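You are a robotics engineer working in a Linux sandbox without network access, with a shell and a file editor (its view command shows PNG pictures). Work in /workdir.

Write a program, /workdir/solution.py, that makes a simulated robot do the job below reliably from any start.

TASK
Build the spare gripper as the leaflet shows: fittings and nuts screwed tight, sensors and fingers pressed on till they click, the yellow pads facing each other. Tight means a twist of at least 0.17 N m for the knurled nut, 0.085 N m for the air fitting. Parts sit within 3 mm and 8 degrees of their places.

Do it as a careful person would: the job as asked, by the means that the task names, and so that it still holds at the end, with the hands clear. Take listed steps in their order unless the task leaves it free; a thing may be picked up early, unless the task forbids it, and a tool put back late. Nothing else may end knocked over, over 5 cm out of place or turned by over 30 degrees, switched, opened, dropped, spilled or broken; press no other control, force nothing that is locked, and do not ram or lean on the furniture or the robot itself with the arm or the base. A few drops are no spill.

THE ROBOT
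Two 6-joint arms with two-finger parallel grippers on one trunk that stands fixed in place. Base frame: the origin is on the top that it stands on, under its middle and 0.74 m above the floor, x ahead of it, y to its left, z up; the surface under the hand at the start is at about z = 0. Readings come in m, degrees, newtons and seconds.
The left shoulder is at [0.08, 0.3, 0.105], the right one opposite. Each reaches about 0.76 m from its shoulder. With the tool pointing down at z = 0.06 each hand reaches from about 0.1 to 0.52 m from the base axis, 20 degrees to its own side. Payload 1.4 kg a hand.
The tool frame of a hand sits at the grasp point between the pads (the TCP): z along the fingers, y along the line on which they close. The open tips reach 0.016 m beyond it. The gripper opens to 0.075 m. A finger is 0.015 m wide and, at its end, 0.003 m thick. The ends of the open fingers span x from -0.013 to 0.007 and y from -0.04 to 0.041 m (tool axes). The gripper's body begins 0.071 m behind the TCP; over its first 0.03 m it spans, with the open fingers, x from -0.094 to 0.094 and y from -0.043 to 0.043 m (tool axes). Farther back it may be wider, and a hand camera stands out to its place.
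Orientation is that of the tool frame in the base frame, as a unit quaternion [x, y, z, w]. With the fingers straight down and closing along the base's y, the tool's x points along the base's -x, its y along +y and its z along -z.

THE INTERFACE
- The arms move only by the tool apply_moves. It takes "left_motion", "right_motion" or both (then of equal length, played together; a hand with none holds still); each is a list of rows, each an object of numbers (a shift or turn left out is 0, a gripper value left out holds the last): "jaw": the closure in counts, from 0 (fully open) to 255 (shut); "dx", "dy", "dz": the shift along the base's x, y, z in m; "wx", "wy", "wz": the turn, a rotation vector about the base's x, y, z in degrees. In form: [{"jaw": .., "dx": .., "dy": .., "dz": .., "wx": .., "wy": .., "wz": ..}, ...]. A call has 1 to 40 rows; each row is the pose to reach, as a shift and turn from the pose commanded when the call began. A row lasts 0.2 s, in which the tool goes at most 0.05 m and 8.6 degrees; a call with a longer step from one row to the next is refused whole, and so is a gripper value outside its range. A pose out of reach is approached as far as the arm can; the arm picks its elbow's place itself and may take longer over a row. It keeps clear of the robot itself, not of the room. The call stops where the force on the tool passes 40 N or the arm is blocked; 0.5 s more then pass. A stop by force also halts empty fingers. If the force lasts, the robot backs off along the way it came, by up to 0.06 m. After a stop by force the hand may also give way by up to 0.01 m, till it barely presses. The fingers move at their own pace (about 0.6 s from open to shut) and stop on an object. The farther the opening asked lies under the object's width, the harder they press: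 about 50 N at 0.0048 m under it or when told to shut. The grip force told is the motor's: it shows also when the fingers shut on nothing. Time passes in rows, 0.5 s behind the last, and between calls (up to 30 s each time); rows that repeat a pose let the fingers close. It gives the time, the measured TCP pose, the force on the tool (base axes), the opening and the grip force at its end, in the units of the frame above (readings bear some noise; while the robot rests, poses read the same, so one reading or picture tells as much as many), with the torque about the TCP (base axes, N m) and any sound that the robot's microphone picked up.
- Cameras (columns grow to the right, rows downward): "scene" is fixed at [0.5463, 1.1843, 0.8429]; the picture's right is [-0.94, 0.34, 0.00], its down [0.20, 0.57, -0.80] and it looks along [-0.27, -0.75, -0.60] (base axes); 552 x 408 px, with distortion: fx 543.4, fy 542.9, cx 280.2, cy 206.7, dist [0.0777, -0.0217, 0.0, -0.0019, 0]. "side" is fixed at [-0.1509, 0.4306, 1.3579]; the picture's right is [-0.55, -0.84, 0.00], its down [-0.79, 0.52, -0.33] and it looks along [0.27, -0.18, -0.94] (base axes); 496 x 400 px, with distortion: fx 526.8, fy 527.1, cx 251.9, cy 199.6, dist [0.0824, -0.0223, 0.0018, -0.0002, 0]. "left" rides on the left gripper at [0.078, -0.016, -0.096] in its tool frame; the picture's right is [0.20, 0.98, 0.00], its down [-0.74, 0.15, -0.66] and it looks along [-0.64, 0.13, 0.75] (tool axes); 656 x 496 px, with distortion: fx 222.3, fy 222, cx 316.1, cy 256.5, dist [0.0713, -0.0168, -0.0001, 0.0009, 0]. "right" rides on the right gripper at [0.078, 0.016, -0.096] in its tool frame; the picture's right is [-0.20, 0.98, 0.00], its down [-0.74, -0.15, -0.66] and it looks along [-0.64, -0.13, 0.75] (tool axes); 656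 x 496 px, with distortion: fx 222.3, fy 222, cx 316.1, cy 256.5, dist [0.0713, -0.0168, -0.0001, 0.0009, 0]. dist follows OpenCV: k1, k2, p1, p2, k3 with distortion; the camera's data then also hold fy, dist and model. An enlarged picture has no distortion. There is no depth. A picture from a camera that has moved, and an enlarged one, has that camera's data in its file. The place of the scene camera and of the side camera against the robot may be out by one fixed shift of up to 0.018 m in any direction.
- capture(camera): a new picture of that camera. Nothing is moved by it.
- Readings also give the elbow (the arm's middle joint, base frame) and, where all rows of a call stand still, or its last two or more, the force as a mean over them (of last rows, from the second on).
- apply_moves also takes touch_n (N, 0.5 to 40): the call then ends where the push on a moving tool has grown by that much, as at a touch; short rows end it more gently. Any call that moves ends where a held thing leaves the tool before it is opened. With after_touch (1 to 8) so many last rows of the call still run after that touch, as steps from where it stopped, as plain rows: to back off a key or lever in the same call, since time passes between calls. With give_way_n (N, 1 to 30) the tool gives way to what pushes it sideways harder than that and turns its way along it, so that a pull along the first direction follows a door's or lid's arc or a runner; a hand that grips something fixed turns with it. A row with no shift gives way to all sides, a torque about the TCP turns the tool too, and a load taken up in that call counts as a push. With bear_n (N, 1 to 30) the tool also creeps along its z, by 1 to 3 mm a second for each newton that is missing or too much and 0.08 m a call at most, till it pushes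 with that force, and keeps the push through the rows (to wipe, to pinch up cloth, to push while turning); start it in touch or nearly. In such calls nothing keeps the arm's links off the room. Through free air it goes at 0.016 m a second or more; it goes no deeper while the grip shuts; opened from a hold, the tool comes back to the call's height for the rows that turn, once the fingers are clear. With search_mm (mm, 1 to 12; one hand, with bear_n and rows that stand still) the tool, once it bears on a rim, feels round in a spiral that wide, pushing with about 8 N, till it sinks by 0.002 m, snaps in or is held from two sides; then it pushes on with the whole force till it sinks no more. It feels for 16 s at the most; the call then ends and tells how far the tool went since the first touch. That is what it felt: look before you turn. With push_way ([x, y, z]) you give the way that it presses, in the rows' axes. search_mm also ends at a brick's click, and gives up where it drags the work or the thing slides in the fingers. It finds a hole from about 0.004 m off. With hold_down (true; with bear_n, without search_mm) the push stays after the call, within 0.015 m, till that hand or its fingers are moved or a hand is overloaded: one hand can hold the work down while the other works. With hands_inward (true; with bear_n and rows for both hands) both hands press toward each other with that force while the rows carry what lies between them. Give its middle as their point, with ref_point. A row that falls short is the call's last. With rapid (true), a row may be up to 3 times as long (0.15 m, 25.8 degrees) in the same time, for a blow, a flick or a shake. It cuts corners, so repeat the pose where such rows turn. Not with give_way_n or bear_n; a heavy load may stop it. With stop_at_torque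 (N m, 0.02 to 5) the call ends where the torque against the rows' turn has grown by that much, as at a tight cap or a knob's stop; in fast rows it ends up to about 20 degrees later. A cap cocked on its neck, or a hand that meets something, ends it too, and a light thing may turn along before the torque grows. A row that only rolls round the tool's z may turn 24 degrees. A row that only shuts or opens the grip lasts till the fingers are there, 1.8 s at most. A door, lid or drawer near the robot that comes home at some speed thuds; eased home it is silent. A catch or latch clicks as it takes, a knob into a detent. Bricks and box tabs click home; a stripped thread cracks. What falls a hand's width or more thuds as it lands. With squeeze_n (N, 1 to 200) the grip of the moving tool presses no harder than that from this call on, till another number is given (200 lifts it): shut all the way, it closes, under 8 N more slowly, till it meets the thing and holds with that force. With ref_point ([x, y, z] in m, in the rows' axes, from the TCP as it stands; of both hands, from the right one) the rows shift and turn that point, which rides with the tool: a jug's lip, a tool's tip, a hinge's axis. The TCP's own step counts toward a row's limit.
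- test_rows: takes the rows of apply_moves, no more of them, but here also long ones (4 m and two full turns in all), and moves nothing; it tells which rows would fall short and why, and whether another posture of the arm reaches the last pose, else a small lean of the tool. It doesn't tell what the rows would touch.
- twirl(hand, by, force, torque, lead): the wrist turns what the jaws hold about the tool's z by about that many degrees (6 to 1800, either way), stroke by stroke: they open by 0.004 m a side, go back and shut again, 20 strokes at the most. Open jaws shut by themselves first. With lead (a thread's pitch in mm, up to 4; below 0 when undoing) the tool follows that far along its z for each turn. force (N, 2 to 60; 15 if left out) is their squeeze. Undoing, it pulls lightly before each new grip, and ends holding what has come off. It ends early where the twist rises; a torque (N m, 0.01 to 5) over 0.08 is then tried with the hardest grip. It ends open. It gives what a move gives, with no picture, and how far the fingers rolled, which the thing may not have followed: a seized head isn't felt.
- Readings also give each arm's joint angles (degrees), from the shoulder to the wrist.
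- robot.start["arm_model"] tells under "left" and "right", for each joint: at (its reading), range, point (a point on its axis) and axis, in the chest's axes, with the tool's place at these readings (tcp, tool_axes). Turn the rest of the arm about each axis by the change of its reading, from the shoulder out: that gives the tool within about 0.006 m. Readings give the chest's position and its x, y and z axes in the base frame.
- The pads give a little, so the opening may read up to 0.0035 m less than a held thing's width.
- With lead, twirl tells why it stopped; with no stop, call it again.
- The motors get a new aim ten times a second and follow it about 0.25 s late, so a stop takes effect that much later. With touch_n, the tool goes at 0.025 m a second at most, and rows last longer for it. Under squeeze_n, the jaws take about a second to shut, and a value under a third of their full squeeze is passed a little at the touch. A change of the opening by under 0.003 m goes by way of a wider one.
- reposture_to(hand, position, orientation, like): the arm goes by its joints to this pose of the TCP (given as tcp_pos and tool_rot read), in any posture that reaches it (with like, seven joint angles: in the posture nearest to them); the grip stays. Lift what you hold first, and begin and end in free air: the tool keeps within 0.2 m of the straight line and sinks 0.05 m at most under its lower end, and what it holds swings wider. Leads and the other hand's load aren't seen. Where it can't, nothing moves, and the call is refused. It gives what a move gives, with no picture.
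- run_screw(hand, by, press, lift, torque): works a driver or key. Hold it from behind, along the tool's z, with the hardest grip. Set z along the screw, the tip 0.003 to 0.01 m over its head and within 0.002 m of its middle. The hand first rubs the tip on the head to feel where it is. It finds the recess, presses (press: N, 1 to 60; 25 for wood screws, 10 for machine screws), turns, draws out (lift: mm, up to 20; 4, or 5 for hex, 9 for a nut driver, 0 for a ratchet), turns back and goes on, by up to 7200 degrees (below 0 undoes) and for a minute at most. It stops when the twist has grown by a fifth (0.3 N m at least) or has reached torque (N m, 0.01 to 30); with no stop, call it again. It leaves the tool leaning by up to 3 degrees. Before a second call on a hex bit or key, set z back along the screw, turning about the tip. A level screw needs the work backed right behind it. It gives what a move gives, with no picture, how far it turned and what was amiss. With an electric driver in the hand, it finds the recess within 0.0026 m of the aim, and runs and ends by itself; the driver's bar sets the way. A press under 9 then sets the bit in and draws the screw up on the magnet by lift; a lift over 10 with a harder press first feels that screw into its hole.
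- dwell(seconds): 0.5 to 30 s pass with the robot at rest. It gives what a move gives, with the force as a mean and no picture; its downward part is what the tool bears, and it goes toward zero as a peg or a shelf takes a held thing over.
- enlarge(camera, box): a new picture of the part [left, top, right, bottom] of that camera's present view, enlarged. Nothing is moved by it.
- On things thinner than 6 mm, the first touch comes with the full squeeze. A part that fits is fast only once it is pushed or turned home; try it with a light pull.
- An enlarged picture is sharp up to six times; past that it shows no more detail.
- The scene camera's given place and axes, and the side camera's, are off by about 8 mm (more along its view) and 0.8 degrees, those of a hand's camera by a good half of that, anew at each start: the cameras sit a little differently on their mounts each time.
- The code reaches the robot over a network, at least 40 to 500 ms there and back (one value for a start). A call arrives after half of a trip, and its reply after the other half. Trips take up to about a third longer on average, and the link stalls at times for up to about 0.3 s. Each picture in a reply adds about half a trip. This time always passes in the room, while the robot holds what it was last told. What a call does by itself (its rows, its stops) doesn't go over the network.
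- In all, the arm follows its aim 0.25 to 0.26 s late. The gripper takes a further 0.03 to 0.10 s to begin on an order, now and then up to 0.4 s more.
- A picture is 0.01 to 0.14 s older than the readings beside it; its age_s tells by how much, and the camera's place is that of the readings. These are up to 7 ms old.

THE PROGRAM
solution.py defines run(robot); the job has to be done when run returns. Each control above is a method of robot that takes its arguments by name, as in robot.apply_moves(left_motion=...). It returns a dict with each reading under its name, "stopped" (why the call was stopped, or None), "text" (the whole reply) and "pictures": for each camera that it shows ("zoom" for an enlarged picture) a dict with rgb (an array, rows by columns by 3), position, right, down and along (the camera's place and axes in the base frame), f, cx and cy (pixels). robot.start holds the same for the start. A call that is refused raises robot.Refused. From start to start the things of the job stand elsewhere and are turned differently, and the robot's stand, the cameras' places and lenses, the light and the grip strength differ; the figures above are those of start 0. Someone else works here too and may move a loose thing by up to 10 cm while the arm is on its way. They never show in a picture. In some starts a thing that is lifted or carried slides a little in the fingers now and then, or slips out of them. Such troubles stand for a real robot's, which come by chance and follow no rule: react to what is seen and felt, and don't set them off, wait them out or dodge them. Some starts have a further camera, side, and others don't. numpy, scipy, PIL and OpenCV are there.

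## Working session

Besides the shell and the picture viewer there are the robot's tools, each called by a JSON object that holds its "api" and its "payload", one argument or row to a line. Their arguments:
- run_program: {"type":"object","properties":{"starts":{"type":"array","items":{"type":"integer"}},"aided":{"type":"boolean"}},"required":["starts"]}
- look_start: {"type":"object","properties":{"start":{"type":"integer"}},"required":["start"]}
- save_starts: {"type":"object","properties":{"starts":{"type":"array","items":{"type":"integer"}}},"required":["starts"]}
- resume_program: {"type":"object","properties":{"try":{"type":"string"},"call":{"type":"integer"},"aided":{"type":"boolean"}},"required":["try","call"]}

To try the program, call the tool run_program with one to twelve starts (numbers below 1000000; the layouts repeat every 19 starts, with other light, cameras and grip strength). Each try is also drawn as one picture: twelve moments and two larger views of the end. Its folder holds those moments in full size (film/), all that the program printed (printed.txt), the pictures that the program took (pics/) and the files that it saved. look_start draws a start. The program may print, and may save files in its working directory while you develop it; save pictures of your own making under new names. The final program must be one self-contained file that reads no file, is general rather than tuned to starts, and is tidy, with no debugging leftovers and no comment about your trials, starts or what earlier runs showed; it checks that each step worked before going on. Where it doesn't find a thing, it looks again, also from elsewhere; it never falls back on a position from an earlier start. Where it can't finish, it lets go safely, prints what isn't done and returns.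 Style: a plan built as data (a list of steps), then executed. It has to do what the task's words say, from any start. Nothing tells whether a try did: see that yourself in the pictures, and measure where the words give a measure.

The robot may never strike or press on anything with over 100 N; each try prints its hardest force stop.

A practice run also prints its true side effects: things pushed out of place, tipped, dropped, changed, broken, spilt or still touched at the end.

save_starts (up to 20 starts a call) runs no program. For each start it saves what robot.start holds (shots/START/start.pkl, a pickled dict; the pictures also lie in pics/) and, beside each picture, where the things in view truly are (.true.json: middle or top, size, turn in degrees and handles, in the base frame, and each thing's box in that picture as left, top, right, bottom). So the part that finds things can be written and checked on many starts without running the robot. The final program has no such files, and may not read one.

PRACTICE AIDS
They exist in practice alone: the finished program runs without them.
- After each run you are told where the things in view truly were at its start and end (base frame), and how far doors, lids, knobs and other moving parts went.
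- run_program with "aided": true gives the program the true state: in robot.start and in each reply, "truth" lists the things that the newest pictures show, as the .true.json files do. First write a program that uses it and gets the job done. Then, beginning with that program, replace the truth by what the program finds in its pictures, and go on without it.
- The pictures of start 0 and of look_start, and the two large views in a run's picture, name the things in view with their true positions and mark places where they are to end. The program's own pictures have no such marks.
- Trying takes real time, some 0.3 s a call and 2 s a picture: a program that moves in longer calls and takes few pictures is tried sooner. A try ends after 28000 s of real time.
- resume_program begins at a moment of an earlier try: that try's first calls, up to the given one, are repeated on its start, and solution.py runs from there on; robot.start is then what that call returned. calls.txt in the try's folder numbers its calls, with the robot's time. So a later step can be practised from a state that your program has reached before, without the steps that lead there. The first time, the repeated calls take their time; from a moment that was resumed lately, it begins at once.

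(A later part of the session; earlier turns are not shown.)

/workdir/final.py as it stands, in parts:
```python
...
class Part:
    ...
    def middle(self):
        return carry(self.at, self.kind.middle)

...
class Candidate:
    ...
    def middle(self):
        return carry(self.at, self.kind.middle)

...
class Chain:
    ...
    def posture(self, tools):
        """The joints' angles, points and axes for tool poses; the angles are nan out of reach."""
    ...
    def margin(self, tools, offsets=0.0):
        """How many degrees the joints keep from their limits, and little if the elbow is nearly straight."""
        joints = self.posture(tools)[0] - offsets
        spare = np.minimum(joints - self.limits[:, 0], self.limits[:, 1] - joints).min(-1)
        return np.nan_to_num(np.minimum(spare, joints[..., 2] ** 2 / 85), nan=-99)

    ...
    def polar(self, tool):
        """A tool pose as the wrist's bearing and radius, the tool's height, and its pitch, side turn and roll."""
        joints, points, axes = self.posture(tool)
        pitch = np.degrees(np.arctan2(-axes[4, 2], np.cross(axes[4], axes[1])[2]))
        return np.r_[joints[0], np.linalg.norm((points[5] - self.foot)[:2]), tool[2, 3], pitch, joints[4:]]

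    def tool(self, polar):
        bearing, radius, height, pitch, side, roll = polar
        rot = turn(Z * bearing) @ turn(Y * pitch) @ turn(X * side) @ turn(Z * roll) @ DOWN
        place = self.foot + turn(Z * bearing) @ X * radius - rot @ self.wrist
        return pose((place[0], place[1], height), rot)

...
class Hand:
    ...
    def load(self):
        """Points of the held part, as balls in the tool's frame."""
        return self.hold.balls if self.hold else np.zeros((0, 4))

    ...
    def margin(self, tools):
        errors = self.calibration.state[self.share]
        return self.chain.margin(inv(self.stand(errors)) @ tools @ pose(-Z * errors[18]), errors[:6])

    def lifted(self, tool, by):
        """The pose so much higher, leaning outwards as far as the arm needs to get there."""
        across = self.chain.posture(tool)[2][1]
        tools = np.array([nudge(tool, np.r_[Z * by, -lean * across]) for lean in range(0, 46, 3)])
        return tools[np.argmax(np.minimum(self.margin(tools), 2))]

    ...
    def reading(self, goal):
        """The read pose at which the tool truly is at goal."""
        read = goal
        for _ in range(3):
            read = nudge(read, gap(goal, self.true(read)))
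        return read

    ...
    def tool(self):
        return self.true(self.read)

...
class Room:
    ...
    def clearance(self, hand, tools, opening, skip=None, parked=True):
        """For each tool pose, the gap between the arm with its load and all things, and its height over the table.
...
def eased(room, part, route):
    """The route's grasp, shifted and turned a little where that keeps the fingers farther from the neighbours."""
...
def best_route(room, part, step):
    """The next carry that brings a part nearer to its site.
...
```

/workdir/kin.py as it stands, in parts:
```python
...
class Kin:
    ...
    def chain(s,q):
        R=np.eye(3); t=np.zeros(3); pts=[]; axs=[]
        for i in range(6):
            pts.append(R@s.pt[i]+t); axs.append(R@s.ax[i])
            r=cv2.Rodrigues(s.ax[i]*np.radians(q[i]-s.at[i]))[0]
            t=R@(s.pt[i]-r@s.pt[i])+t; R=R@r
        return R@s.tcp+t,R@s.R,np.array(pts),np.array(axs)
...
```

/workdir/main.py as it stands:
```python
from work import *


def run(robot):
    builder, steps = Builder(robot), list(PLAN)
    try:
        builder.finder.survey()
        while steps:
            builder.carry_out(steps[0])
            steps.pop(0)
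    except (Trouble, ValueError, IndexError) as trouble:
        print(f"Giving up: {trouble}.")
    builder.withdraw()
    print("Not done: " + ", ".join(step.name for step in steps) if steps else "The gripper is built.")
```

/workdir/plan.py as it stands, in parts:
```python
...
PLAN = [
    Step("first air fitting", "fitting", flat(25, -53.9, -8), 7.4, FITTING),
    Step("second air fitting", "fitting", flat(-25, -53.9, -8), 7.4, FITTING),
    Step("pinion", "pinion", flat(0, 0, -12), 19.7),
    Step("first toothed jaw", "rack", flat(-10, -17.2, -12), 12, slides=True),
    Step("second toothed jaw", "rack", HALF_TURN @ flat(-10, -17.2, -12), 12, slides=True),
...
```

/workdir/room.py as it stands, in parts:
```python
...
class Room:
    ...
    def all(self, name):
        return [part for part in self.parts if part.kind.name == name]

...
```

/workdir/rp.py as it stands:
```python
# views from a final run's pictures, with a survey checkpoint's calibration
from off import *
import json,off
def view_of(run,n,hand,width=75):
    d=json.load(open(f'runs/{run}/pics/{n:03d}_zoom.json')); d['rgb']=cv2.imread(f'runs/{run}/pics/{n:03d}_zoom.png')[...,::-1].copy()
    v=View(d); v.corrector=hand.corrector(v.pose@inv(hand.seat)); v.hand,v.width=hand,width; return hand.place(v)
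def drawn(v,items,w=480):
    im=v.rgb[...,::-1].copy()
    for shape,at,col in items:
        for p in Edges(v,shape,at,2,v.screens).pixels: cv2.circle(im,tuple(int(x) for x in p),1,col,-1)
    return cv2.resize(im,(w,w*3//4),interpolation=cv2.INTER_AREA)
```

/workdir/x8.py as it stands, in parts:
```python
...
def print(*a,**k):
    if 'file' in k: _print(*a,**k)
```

View /workdir/v/a.png

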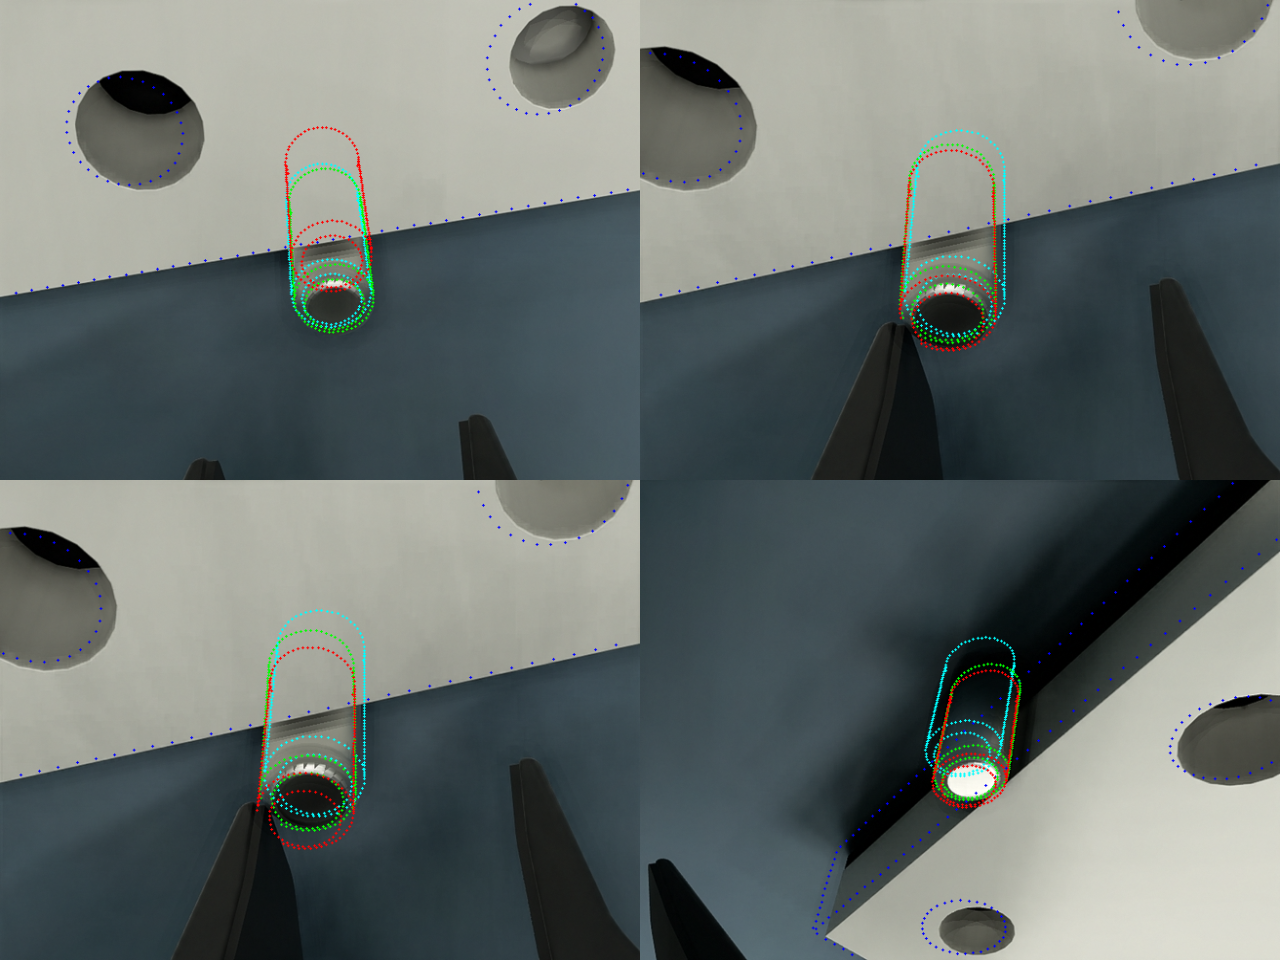

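```bash
cd /workdir; for f in runs/0*_start{309,214,195}/log.txt; do echo "## $f"; grep -a -A14 "===== second dowel" $f | cut -c1-170 | grep -av CHECKP; done 2>/dev/null | head -50; cat > t102.py <<'E'
from rp import *
B=load('runs/048_start366/ck_s.pk')[1]; room=B.room; R=room.hands[1]
part=min(room.all('dowel'),key=lambda p:p.middle[1])
for n in (406,412):
    v=view_of('047_start366',n,R,26); print(n,v.tool[:3,3],R.chain.polar(v.tool),R.margin(v.tool[None]),R.chain.posture(v.tool)[0])
    R.read=R.reading(v.tool)
    r=best_route(room,part,PLAN[6]); t=eased(room,part,r); print(r.cost,r.hand.side,t[:3,3],R.chain.polar(t),R.margin(t[None]),R.chain.polar(R.lifted(t,28)),room.clearance(R,t[None],26,part))
print(R.chain.limits)
E
OMP_NUM_THREADS=1 python t102.py
```

```text
## runs/036_start309/log.txt
[382 605s] ===== second dowel pin cpu 103
[382 605s] travel left 1 6.7 [225. 320. 165.]
[383 609s] travel right 1 14.6 [ 481.36 -104.55   78.06]
[385 613s] see dowel [ 2.1   2.84 -1.28  0.18  0.07  0.01] 0.23 0.43
[385 613s] TROUBLE the dowel isn't where it was in ['mount', 'fetch', 'pick', 'see']
[387 616s] travel right 1 21.2 [ 452.06 -204.54   92.46]
[389 622s] travel right 1 16.7 [ 467.61 -129.08  144.91]
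[391 624s] travel right 1 56.1 [ 327.81 -109.27  137.67]
[393 628s] travel right 1 14.0 [ 225. -320.  165.]
[394 630s] travel left 1 13.0 [444.57  -3.78  95.59]
[396 635s] travel left 1 13.8 [225. 320. 165.]
[397 646s] travel right 1 14.0 [ 542.41 -158.31  101.65]
[399 649s] inspect dowel 0 (487, -108) -> 0 [ 485.65 -104.89   15.78] proof 0.78 true [ 3.3 -1.1] yaw 110.0 tilt 0
[399 649s] found dowel 0 [ 485.89 -104.52   14.  ] 0 0.78 true [ 3.1 -1.5] yaw 110.0 tilt 0
[399 649s] travel right 1 19.0 [ 485.03 -103.65   78.93]
## runs/034_start214/log.txt
[393 575s] ===== second dowel pin cpu 113 drop
[393 575s] travel left 1 5.8 [225. 320. 165.]
[394 578s] travel right 1 13.9 [ 484.69 -104.59   78.06]
[396 582s] see dowel [ 0.28  2.82 -0.3   0.28  0.06  0.02] 0.28 0.47
[396 582s] TROUBLE the dowel isn't where it was in ['mount', 'fetch', 'pick', 'see']
[398 584s] travel right 1 51.4 [ 466.59 -209.23  109.45]
[400 588s] travel right 1 49.3 [430.49 -98.28 123.87]
[402 590s] travel right 1 57.8 [ 526.36 -148.83  175.9 ]
[404 596s] travel right 1 14.1 [ 225. -320.  165.]
[405 600s] travel left 1 16.0 [444.01   5.9  162.88]
[407 604s] travel left 1 14.0 [225. 320. 165.]
[408 611s] travel right 1 15.2 [ 503.41 -114.34  101.7 ]
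[410 616s] inspect dowel 0 (490, -103) -> 0 [ 488.93 -105.     17.19] proof 0.65 true [ 0.1 -1. ] yaw 110.0 tilt 0
[410 616s] found dowel 0 [ 488.44 -103.69   14.  ] 0 0.65 true [ 0.6 -2.3] yaw 110.0 tilt 0
[410 616s] travel right 1 16.6 [ 488.44 -103.69   79.  ]
## runs/032_start195/log.txt
406 [ 489.21 -104.66   74.8 ] [ 21.36 490.55  74.8   -5.48  -0.02 -35.61] [7.17] [ 21.36  56.49  18.2  -80.17  -0.02 -35.61]
39.88490270746945 right [ 490.89 -103.72   34.  ] [ 21.36 508.37  34.    -0.     0.   -35.96] [3.5] [ 21.36 499.6   62.    -3.     0.   -35.96] (array([3.11]), array([18.39]))
412 [ 500.41 -101.09   36.03] [ 20.97 509.72  36.03  -2.18  -0.09 -40.02] [4.] [ 20.97  70.5     nan    nan  -0.09 -40.02]
39.88490270746945 right [ 490.89 -103.72   34.  ] [ 21.36 508.37  34.    -0.     0.   -35.96] [3.5] [ 21.36 499.6   62.    -3.     0.   -35.96] (array([3.11]), array([18.39]))
[[-125.    125.  ]
 [ -87.99  118.01]
 [ -11.77  161.23]
 [-254.22  -78.22]
 [ -87.91   88.09]
 [-117.99  118.01]]
```

```bash
cd /workdir && cat modules.txt && wc -l $(for m in $(cat modules.txt); do echo ${m%.py}.py; done) main.py && cat work.py
```

```text
geo.py vis.py shapes.py sight.py kinds.py arm.py hand.py room.py tumble.py find.py route.py plan.py work.py
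    73 geo.py
   267 vis.py
   103 shapes.py
   227 sight.py
   203 kinds.py
    77 arm.py
   225 hand.py
   201 room.py
    97 tumble.py
   247 find.py
   191 route.py
    47 plan.py
   473 work.py
    14 main.py
  2445 total
from plan import *

RESTING, LEANING = (4, 4, 1.5, 0.5, 0.5, 10), (4, 4, 2.5, 3, 3, 5)  # how far a part's pose may be off, in mm and degrees


class Hold:
    """A part in a hand, with its pose in the tool's frame."""

    def __init__(self, hand, part, at, grip=None):
        """Shuts the fingers on a part that is at a pose."""
        self.hand, self.part, self.grip = hand, part, grip or GRIPS[part.kind.name]
        self.grasp = inv(hand.tool) @ at
        self.grasp[1, 3] -= carry(self.grasp, self.grip.point)[1]
        up = hand.tool[2, :3]
        self.prior, self.doubt = self.grasp, np.diag([0.3, 0.3, 0.3, 0.8, 1.0, 1.5]) ** 2
        self.doubt[:3, :3] += 2.0 ** 2 * np.outer(np.cross(Y, up), np.cross(Y, up)) + 0.5 ** 2 * np.outer(up, up)
        opening = hand.width
        hand.grip(0)
        if hand.width < 3 or abs(hand.width + 1 - self.grip.width) > (4.5 if at[2, 2] > 0.9 else 8):
            state(hand, "missed")
            hand.grip(opening)
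            raise Lost(part)
        hand.hold = self

    @property
    def at(self):
        return self.hand.tool @ self.grasp

    @property
    def balls(self):
        points = np.r_[self.part.shape.corners()[::2], self.part.shape.points[::12]]
        return np.c_[carry(self.grasp, points), np.zeros(len(points))]

    def tool_for(self, at):
        return at @ inv(self.grasp)

    def on(self, at):
        """The one tool pose on the part at a pose, in the form that a grip gives."""
        return self.tool_for(at)[None, None]

    def look(self):
        self.measure(self.hand.look(carry(self.at, self.part.kind.middle), 2.2 * self.part.kind.reach), 6)

    def measure(self, view, span=3):
        """Finds the part between the fingers; what the pick told about it counts unless the part has slid since."""
        kind = self.part.kind
        sighting = seek(view, kind.shape, view.tool @ self.grasp, (2, 2, 2, 3, 3, 8), span, by="match")
        note("held", view, kind.shape, sighting.at, sighting.match)
        seen, axes = inv(view.tool) @ sighting.at, np.kron(np.eye(2), view.tool[:3, :3].T)
        ray = seen[:3, 3] - self.hand.mount()[:3, 3]
        noise = 9 * axes @ sighting.noise @ axes.T + np.diag([0.1, 0.1, 0.1, 0.3, 0.3, 0.3]) ** 2
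        noise[:3, :3] += np.outer(ray, ray) * (0.2 / kind.reach) ** 2
        news = gap(seen @ kind.spin(seen, self.prior), self.prior)
        surprise = news @ np.linalg.solve(self.doubt + noise, news)
        if sighting.match > 0.35:
            slid = np.diag([4, 0.3, 4, 1, 8, 2]) ** 2
            doubt = self.doubt + slid * (surprise > 30)
            self.grasp = nudge(self.prior, doubt @ np.linalg.solve(doubt + noise, news))
        say("held", round(sighting.match, 2), "news", news, "surprise", round(surprise, 1), "taken", gap(self.grasp, self.prior))


def misplacement(view, kind, step, housing, before):
    """How far a part is seen from its site, but for what the line of sight leaves open, and how well its edges match."""
    sighting = seek(view, kind.shape, housing @ step.site, (1.5, 1.5, 2, 0.7, 0.7, 6), 4, [(before, housing, -0.6)],
                    (-20, 0, 20) if kind.period == 60 else (0,), "match")
    note("check", view, kind.shape, sighting.at, sighting.match)
    offset = gap(inv(housing) @ sighting.at, step.site)[:3]
    ray = unit(carry(inv(housing), view.pose[:3, 3]) - step.site[:3, 3])
    weights = np.array([0.3 if step.slides else 1.0, 1.0, 0.6]) ** 2
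    return offset - ray * (weights @ (offset * ray)) / (weights @ ray ** 2 + 0.05), sighting.match


class Seat:
    """The present step's part from the moment that it is in the housing."""

    def __init__(self, part, step, housing, grasp):
        self.part, self.grasp, self.height, self.before = part, grasp, step.rest, housing.kind
        self.turned, self.fast, self.doubts, self.misses = 0.0, False, 0, 0
        shape = Shape().join(housing.shape, pose())
        shape.join(part.shape, step.site, edges=part.kind.period != 60 and not step.slides, walls=not step.slides)
        housing.kind = Kind("housing", 1, shape, "grey", 360, [TOP])


class Builder:
    """Carries out the steps of the plan."""

    def __init__(self, robot):
        self.room = Room(robot)
        self.finder = Finder(self.room)
        self.seat = None

    def see(self, hand, part, span, spins=(0,)):
        """Looks at a resting part from close by and corrects its pose."""
        view = hand.look(part.middle, 1.6 * part.kind.reach + 3 * span)
        screens = neighbours(part.kind, part.at, self.room.parts)
        sighting = (seek(view, part.shape, part.at, LEANING, span / 2, screens, by="match") if part.odd else
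                    seek(view, part.shape, part.at, RESTING, span, screens, spins))
        note("see", view, part.shape, sighting.at, sighting.match)
        say("see", part.kind.name, gap(sighting.at, part.at), round(sighting.match, 2), round(sighting.worth, 2))
        if sighting.match + 0.3 * sighting.worth < 0.48:
            raise Lost(part)
        if part.odd:
            part.put(sighting.at, part.kind.odd_stance(sighting.at), (0, 0, 0))
        else:
            part.put(pose(part.at[:3, 3], sighting.at[:3, :3]), part.stance, (5, 5, 20))
            part.learn(sighting, np.inf)

    def see_housing(self, hand, guess, site, span, size=160, stir=1.5):
        """The housing's pose as this hand's camera sees it now, and the view; stir is how far it may have been pushed."""
        housing = self.room.housing
        view = hand.look(carry(guess, 0.7 * site[:3, 3] * (1, 1, 0)), size)
        screens = [(hand.hold.part.shape, hand.hold.at, 1.5)] if hand.hold else []
        sighting = seek(view, housing.shape, guess, (3, 3, 3, 1, 1, 3), span, screens, by="match")
        if sighting.match < 0.5:
            sighting = seek(view, housing.shape, guess, (3, 3, 3, 1, 1, 3), 14, screens, (0, -6, 6, -12, 12), "match")
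        note("housing", view, housing.shape, sighting.at, sighting.match)
        say("housing", gap(sighting.at, guess), round(sighting.match, 2))
        if sighting.match < 0.35:
            raise Lost(housing)
        self.room.calibration.loosen(housing.slot, stir)
        housing.learn(sighting, np.inf)
        return view.pose @ sighting.relative, view

    def pick(self, part, step):
        """Takes up a part; gives the hold and the route that it was taken for."""
        room, route = self.room, plan_route(self.room, part, step)
        for left in (2, 1, 0):
            hand, grip, grasp = route.hand, route.grip, part.at @ route.grasp
            room.approach(hand, grasp, grip.hover + 17, grip.opening)
            self.see(hand, part, 14, part.kind.spins(part.stance))
            route = plan_route(room, part, step) if left else route
            if route.hand is hand and route.grip is grip and near(part.at @ route.grasp, grasp, 16, 16):
                break
        say("route", hand.side, round(route.cost, 1), "lean", round(np.degrees(np.arccos(-route.grasp[2, 2].clip(-1, 1)))), route.stance and route.goal[:3, 3])
        grasp = inv(part.at) @ eased(room, part, route)
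        if route.goal is None: say("PINCH", grip.point, grip.width, grip.line)
        say("eased", gap(grasp, route.grasp))
        jaws = (part.at @ grasp)[:3, 1]
        poised = hand.lifted(pose(-grip.hover * jaws[2] * jaws) @ part.at @ grasp, grip.hover)
        hand.line(poised)
        hand.settle(poised, 2.0, 3)
        hand.line(part.at @ grasp, pace=12)
        self.see(hand, part, 5)
        error = hand.settle(part.at @ grasp, 1.2)
        say("at grasp", error, true_gap(part))
        if error[2] < -4:
            raise Blocked(f"the fingers don't get down to the {part.kind.name}")
        hold, way = Hold(hand, part, part.at, grip), way_out(room, part)
        state(hand, "gripped")
        room.parts.remove(part)
        if way.any():
            say("WAY OUT", way)
            hand.shift(way, pace=6)
        hand.shift(Z * 10, pace=8)
        hand.line(hand.lifted(hand.tool, 22))
        hold.look()
        return hold, route

    def set_down(self, hold, goal, stance):
        hand, part = hold.hand, hold.part
        self.room.approach(hand, hold.tool_for(goal), 25)
        hold.look()
        hand.line(pose(Z * 5) @ hold.tool_for(goal))
        hand.settle(pose(Z * 4) @ hold.tool_for(goal), 1.5, 3, tilt=1.0)
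        hand.shift(-Z * 10, pace=3, rest=1)
        say("set down", gap(hold.at, goal))
        part.put(hold.at @ part.kind.spin(hold.at, goal), stance, (3, 3, 10))
        self.room.parts.append(part)
        self.let_go(hold, hold.grip.opening)

    def put_aside(self, hold):
        """Sets a held part down where it can be taken up well, if need be as it is turned now."""
        room, hand, part, grip = self.room, hold.hand, hold.part, GRIPS[hold.part.kind.name]
        options = []
        hand.hold = None
        for at, stance in free_rests(room, part, [part.kind.fallen(hold.at[:3, :3])]):
            at = at @ part.kind.spin(at, hold.at)
            cost = grasp_costs(room, hold, pose(3 * Z) @ at, 10, hold.grip.opening, cant=1)[room.hands.index(hand)].min()
            if np.isfinite(cost):
                cost += min(grasp_costs(room, grip, at, 10, grip.opening).min(), 100) + 150 * (stance not in part.kind.stances)
                options.append((cost + 0.03 * np.linalg.norm(gap(at, hold.at)[:3]), at, stance))
        hand.hold = hold
        if not options:
            raise Trouble(f"there is no place for the {part.kind.name}")
        self.set_down(hold, *min(options, key=lambda option: option[0])[1:])

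    def empty_hands(self):
        for hand in self.room.hands:
            if hand.hold:
                self.put_aside(hand.hold)

    def release(self, hand, opening):
        """Eases the push on a held part and opens the fingers."""
        if hand.hold:
            hand.line(pose(-Z) @ hand.tool)
            hand.grip(opening)

    def let_go(self, hold, opening):
        hand = hold.hand
        self.release(hand, opening)
        hand.shift(Z * 14, pace=8)
        hand.line(hand.lifted(hand.tool, hold.grip.hover))

    def fetch(self, step):
        """Brings a part into its site, by way of the table where one carry can't do it."""
        room = self.room
        self.finder.require(step.kind)
        part = min(room.all(step.kind), key=lambda part: best_route(room, part, step).cost - 100 * min(part.worth, 0.58))
        for _ in range(6):
            hold, route = self.pick(part, step)
            if route.goal is None:
                self.put_aside(hold)
            elif route.stance:
                self.set_down(hold, route.goal, route.stance)
            else:
                break
        else:
            raise Trouble(f"the {step.name} can't be brought to the housing")
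        hand, entry = hold.hand, pose(Z * step.entry) @ route.goal
        room.approach(hand, hold.tool_for(room.housing.at @ entry), 22)
        housing = self.align(hold, room.housing.at, step, 12)
        hand.line(hand.lifted(hold.tool_for(housing @ entry), 9))
        housing = self.lower(hold, step, route.goal, housing, step.entry)
        self.seat = Seat(part, step, room.housing, route.grasp)
        return hold, housing

    def align(self, hold, housing, step, span=3):
        """Sees the held part and the housing in one picture; gives the housing's pose."""
        housing, view = self.see_housing(hold.hand, housing, step.site, span, max(140, 2 * hold.part.kind.reach))
        hold.measure(view)
        return housing

    def range_error(self, hold, housing, step, height):
        """A picture tells little of distances along the line of sight; a part that rests at a known height does.

        Gives the housing's pose as it is seen, and the shift that it needs.
        """
        housing = self.align(hold, housing, step)
        ray = hold.at[:3, 3] - (hold.hand.tool @ hold.hand.mount())[:3, 3]
        excess = gap(inv(housing) @ hold.at, step.site)[2] - height
        say("range", step.kind, round(excess, 2), gap(inv(housing) @ hold.at, step.site)[:3])
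        return housing, ray / ray[2] * np.clip(excess, -4.5, 4.5)

    def lower(self, hold, step, site, housing, level):
        """Lowers a part from a level above its site till it sits, or till its thread or catch begins."""
        hand, point, lead = hold.hand, hold.grasp[:3, 3], np.zeros(3)
        tilt = 0.5 if hold.part.kind.reach < 30 else 0.8 if hold.part.kind.reach < 60 else 1.3
        hand.heard, sits = "", step.rest + min(2.5, (step.entry - step.rest) / 2 - 0.3)
        ahead = unit((hold.at[:3, 3] - (hand.tool @ hand.mount())[:3, 3]) * (1, 1, 0))

        def above(height, aside=np.zeros(3)):
            return hold.tool_for(pose(lead + aside + Z * height) @ housing @ site)

        def offset():
            return gap(inv(pose(lead) @ housing) @ hold.at, site)

        for attempt in range(14):
            if attempt % 5 == 0 and level > step.entry - 3.5 and hold.part.kind.period < 90:
                beside = above(step.entry + 3, 5 * unit(hand.tool[:3, 1] * (1, 1, 0)))
                hand.line(beside, pace=8)
                hand.settle(beside, 1.2, 3, point, tilt)
                hand.dip(10)
                housing, lead = self.range_error(hold, housing, step, step.entry)
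                level, lead = step.entry, lead + 0.5 * ahead
                hand.dip(-8, pace=4)
            hand.line(above(level + 3), pace=5)
            hand.settle(above(level + 3), 1.0, 3, point, tilt)
            housing = self.align(hold, housing, step)
            spiral = 0.55 * np.cos(2.4 * attempt) * ahead + 0.35 * np.sin(2.4 * attempt) * np.cross(Z, ahead)
            aside = spiral * attempt ** 0.5 * (attempt > 1)
            error = hand.settle(hand.dipped(above(level, aside), -2), 0.6, 6, point, tilt)
            hand.dip(min(level - step.rest + 7, 11) - error[2])
            landed = offset()  # debug
            if sits < offset()[2] < level - 2:
                hand.line(above(step.rest - 5), pace=3, rest=1)
            say("try", attempt, "settled", error[:3], "landed", landed[:3], "end", offset(), "f", hand.force, hand.heard)
            if offset()[2] < sits or "snap" in hand.heard:
                return pose(lead) @ housing
            level = offset()[2]
        raise Trouble(f"the {step.name} doesn't go in")

    def regrip(self, step):
        """Takes hold again of the part in the housing; gives the hold and the housing's pose."""
        room, grip, seat = self.room, GRIPS[step.kind], self.seat
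        costs = site_costs(room, step)
        side, lean, yaw = np.unravel_index(costs.argmin(), costs.shape)
        hand, site, seat.grasp = room.hands[side], pose(Z * seat.height) @ step.site, grip.tools[lean, yaw]
        room.approach(hand, room.housing.at @ site @ seat.grasp, grip.hover + 17, grip.width + step.play)
        housing = room.housing.at
        for rise in (grip.hover, 0):
            housing, offset, match = self.judge(hand, step, housing)
            at = housing @ pose(X * offset[0] * (step.slides and match > 0.33)) @ site
            hand.line(hand.lifted(at @ seat.grasp, rise), pace=10)
            if hand.settle(hand.lifted(at @ seat.grasp, rise), 1.0, 3)[2] < -4:
                raise Blocked(f"the fingers don't get down to the {step.name}")
        try:
            hold = Hold(hand, seat.part, at)
        except Lost:
            seat.misses += 1
            if seat.misses < 3 and match > 0.33:
                raise Trouble(f"the fingers miss the {step.name}") from None
            self.seat, room.housing.kind = None, seat.before
            raise Dropped(seat.part, hand.tool[:3, 3]) from None
        if not (step.thread or seat.fast):
            housing = self.lower(hold, step, step.site, housing, seat.height)
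        return hold, housing

    def press(self, hold, step):
        hand = hold.hand
        for force in (8, 12, 16, 22):
            if "snap" in hand.heard:
                break
            hand.play([hand.aim] * 8, bear_n=force, push_way=[0, 0, -1])
            say("press", force, hand.force, hand.heard)
        if "snap" not in hand.heard:
            raise Trouble(f"the {step.name} didn't click")
        self.seat.height, self.seat.fast = 0.0, True

    def centre(self, hold, step, housing):
        """Slides a seated part to its place along the housing, looking at it with the fingers open."""
        hand, slack, last = hold.hand, 0.3, np.inf
        for left in range(4, -1, -1):
            self.release(hand, hold.grip.width + step.play)
            housing, offset, match = self.judge(hand, step, housing)
            say("centre", offset, round(match, 2), truth_of(step))
            if abs(offset[0]) < 0.9 or match < 0.33 or not left:
                return housing
            slack, last = slack + 0.6 * (abs(offset[0] - last) < 0.6), offset[0]
            hold = Hold(hand, hold.part, housing @ pose(X * offset[0]) @ step.site)
            off = gap(inv(housing) @ hold.at, step.site)[0]
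            hand.settle(pose(-(off + np.clip(3 * off, -slack, slack)) * housing[:3, 0]) @ hand.tool, 0.7, 3, tilt=0.2)

    def screw(self, hold, step, housing):
        """Turns a part in, stroke by stroke, till the twist has risen at the end of the thread."""
        hand, thread, seat = hold.hand, step.thread, self.seat
        full, halted = 360 * thread.length / thread.pitch, False
        for _ in range(60):
            start, centre, heading = hand.tool, hold.at[:3, 3], yaw_of(housing)
            forth = min(self.stroke_room(hold, step, housing)[1], max(full + 60 - seat.turned, 40))
            self.spin(hand, start, centre, -forth, 12, 5.0, stop_at_torque=1.4 * thread.twist)
            done = wrap(-angles(hand.tool @ inv(start))[2] - 90) + 90
            seat.turned += done
            seat.height = max(thread.length - seat.turned / 360 * thread.pitch, 0.0)
            say("stroke", round(forth), round(seat.turned), gap(inv(housing) @ hold.at, step.site)[:3], hand.force, hand.torque[2], bool(hand.stopped), hand.heard, truth_of(step))
            if hand.stopped and (abs(seat.turned - full) < 60 or halted and done < 35):
                break
            halted = bool(hand.stopped)
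            hand.grip(hold.grip.width + step.play)
            housing, _ = self.see_housing(hand, housing, step.site, 5, stir=3.0)
            if wrap(heading - yaw_of(housing)) > 6 and seat.turned > full - 60:
                break
            if seat.turned > full + 720:
                raise Trouble(f"the {step.name} turns without getting tight")
            hold, housing = self.turn_back(hold, step, housing)
        else:
            raise Trouble(f"there is no room to turn the {step.name}")
        seat.height, seat.fast = 0.0, True
        return housing

    def on_axis(self, hold, step, housing, turn_by=0):
        """The pose of the seated part and the tool's pose on it, both turned as the hand is and by so much more."""
        site, grasp = housing @ pose(Z * self.seat.height) @ step.site, self.seat.grasp
        at = site @ flat(0, 0, 0, yaw_of(inv(site) @ hold.hand.tool @ inv(grasp)) + turn_by)
        return at, at @ grasp

    def turn_back(self, hold, step, housing):
        """Turns the open hand back round a screw and takes hold again, of a hexagon by its flats."""
        hand, back = hold.hand, self.stroke_room(hold, step, housing)[0]
        back = back // 60 * 60 if hold.part.kind.period and back > 60 else back
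        at, tool = self.on_axis(hold, step, housing)
        self.spin(hand, tool, at[:3, 3], back, 15)
        housing, _ = self.see_housing(hand, housing, step.site, 5, stir=0.2)
        at, tool = self.on_axis(hold, step, housing)
        hand.settle(tool, 0.8, 3)
        return Hold(hand, hold.part, at), housing

    def stroke_room(self, hold, step, housing):
        """How far the hand can turn round a seated part: against the clock and with it."""
        hand = hold.hand
        tools = np.array([self.on_axis(hold, step, housing, angle)[1] for angle in np.arange(-180, 181, 5)])
        held, hand.hold = hand.hold, None
        clear = self.room.clearance(hand, tools, hold.grip.width + step.play)[0]
        hand.hold = held
        for least in (0.5, -0.7, -2):
            free = (hand.margin(tools) > 3) & (clear > least)
            free[34:39] = True
            ways = [5 * int(np.cumprod(way).sum()) for way in (free[37:], free[35::-1])]
            if sum(ways) >= 70:
                break
        return ways

    def spin(self, hand, start, centre, by, pace, sink=0.0, **options):
        """Turns the tool from a pose about an upright axis; on the way it is aimed lower by sink."""
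        count = int(abs(by) / pace + 0.999) or 1
        turns = [flat(*centre, by * (i + 1) / count) @ pose(-centre) @ start for i in range(count)]
        tools = [pose(-Z * sink) @ tool for tool in turns] + [pose(-Z * sink / 4) @ turns[-1]]
        hand.play([hand.reading(tool) for tool in tools], rapid=True, **options)
        self.room.calibration.loosen(hand.share[:6], 0.08)

    def judge(self, hand, step, housing):
        """The housing's pose, how far the seated part is from its site and how well it is seen."""
        kind = self.seat.part.kind
        housing, view = self.see_housing(hand, housing, step.site, 8, max(160, 2.2 * kind.reach), 3.0)
        return housing, *misplacement(view, kind, step, housing, self.seat.before.shape)

    def check(self, hand, step, housing):
        """Sees whether the part sits in its site, again from farther up if in doubt; one felt there twice over passes."""
        seat = self.seat
        for look in range(3):
            if look:
                hand.line(hand.lifted(hand.tool, 10))
            housing, offset, match = self.judge(hand, step, housing)
            say("CHECK", step.kind, offset, round(match, 2), truth_of(step))
            if match > 0.33 and np.linalg.norm(offset) < (3.5 if step.slides else 2.5):
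                return
        if seat.doubts < 2:
            seat.doubts += 1
            seat.height = 0.0 if seat.fast or match < 0.33 else np.clip(2 * offset[2], 0, 5)
            raise Trouble(f"the {step.name} isn't seen in its place")

    def mount(self, step):
        """Brings a part to its site and fastens it there."""
        self.finder.require("housing")
        self.empty_hands()
        hold, housing = self.regrip(step) if self.seat else self.fetch(step)
        if step.thread:
            housing = self.screw(hold, step, housing)
        if step.click and not self.seat.fast:
            self.press(hold, step)
        if step.slides:
            housing = self.centre(hold, step, housing)
        self.let_go(hold, hold.grip.width + step.play)
        self.check(hold.hand, step, housing)

    def back_off(self):
        """Takes the hands up and away from whatever they were working on."""
        for hand in self.room.hands:
            if hand.hold and self.seat:
                self.let_go(hand.hold, hand.hold.grip.width + 9)
            elif hand.tool[2, 3] < 130:
                hand.allow(1.0)
                hand.shift(Z * 14, pace=8)
                hand.line(hand.lifted(hand.tool, 25), pace=12)

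    def carry_out(self, step):
        """Does one step, starting over from where things are after any trouble."""
        self.seat = None
        for attempt in range(12):
            try:
                if attempt:
                    self.back_off()
                return self.mount(step)
            except Hopeless:
                raise
            except (Trouble, ValueError, IndexError) as trouble:
                print(f"{step.name}: {trouble}")
                say("TROUBLE", trouble, "in", [f.name for f in traceback.extract_tb(trouble.__traceback__)][1:])
                if isinstance(trouble, (Lost, Dropped)) and not (self.seat and trouble.part is self.seat.part):
                    self.finder.forget(trouble.part, trouble.place)
                self.room.shun(trouble)
        raise Hopeless(f"the {step.name} went wrong too often")

    def withdraw(self):
        """Lets go safely of whatever is still held and takes both hands clear."""
        for _ in range(4):
            try:
                self.back_off()
                self.empty_hands()
                for hand in self.room.hands:
                    self.room.park(hand)
                return
            except (Trouble, ValueError, IndexError) as trouble:
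                self.room.shun(trouble)
```

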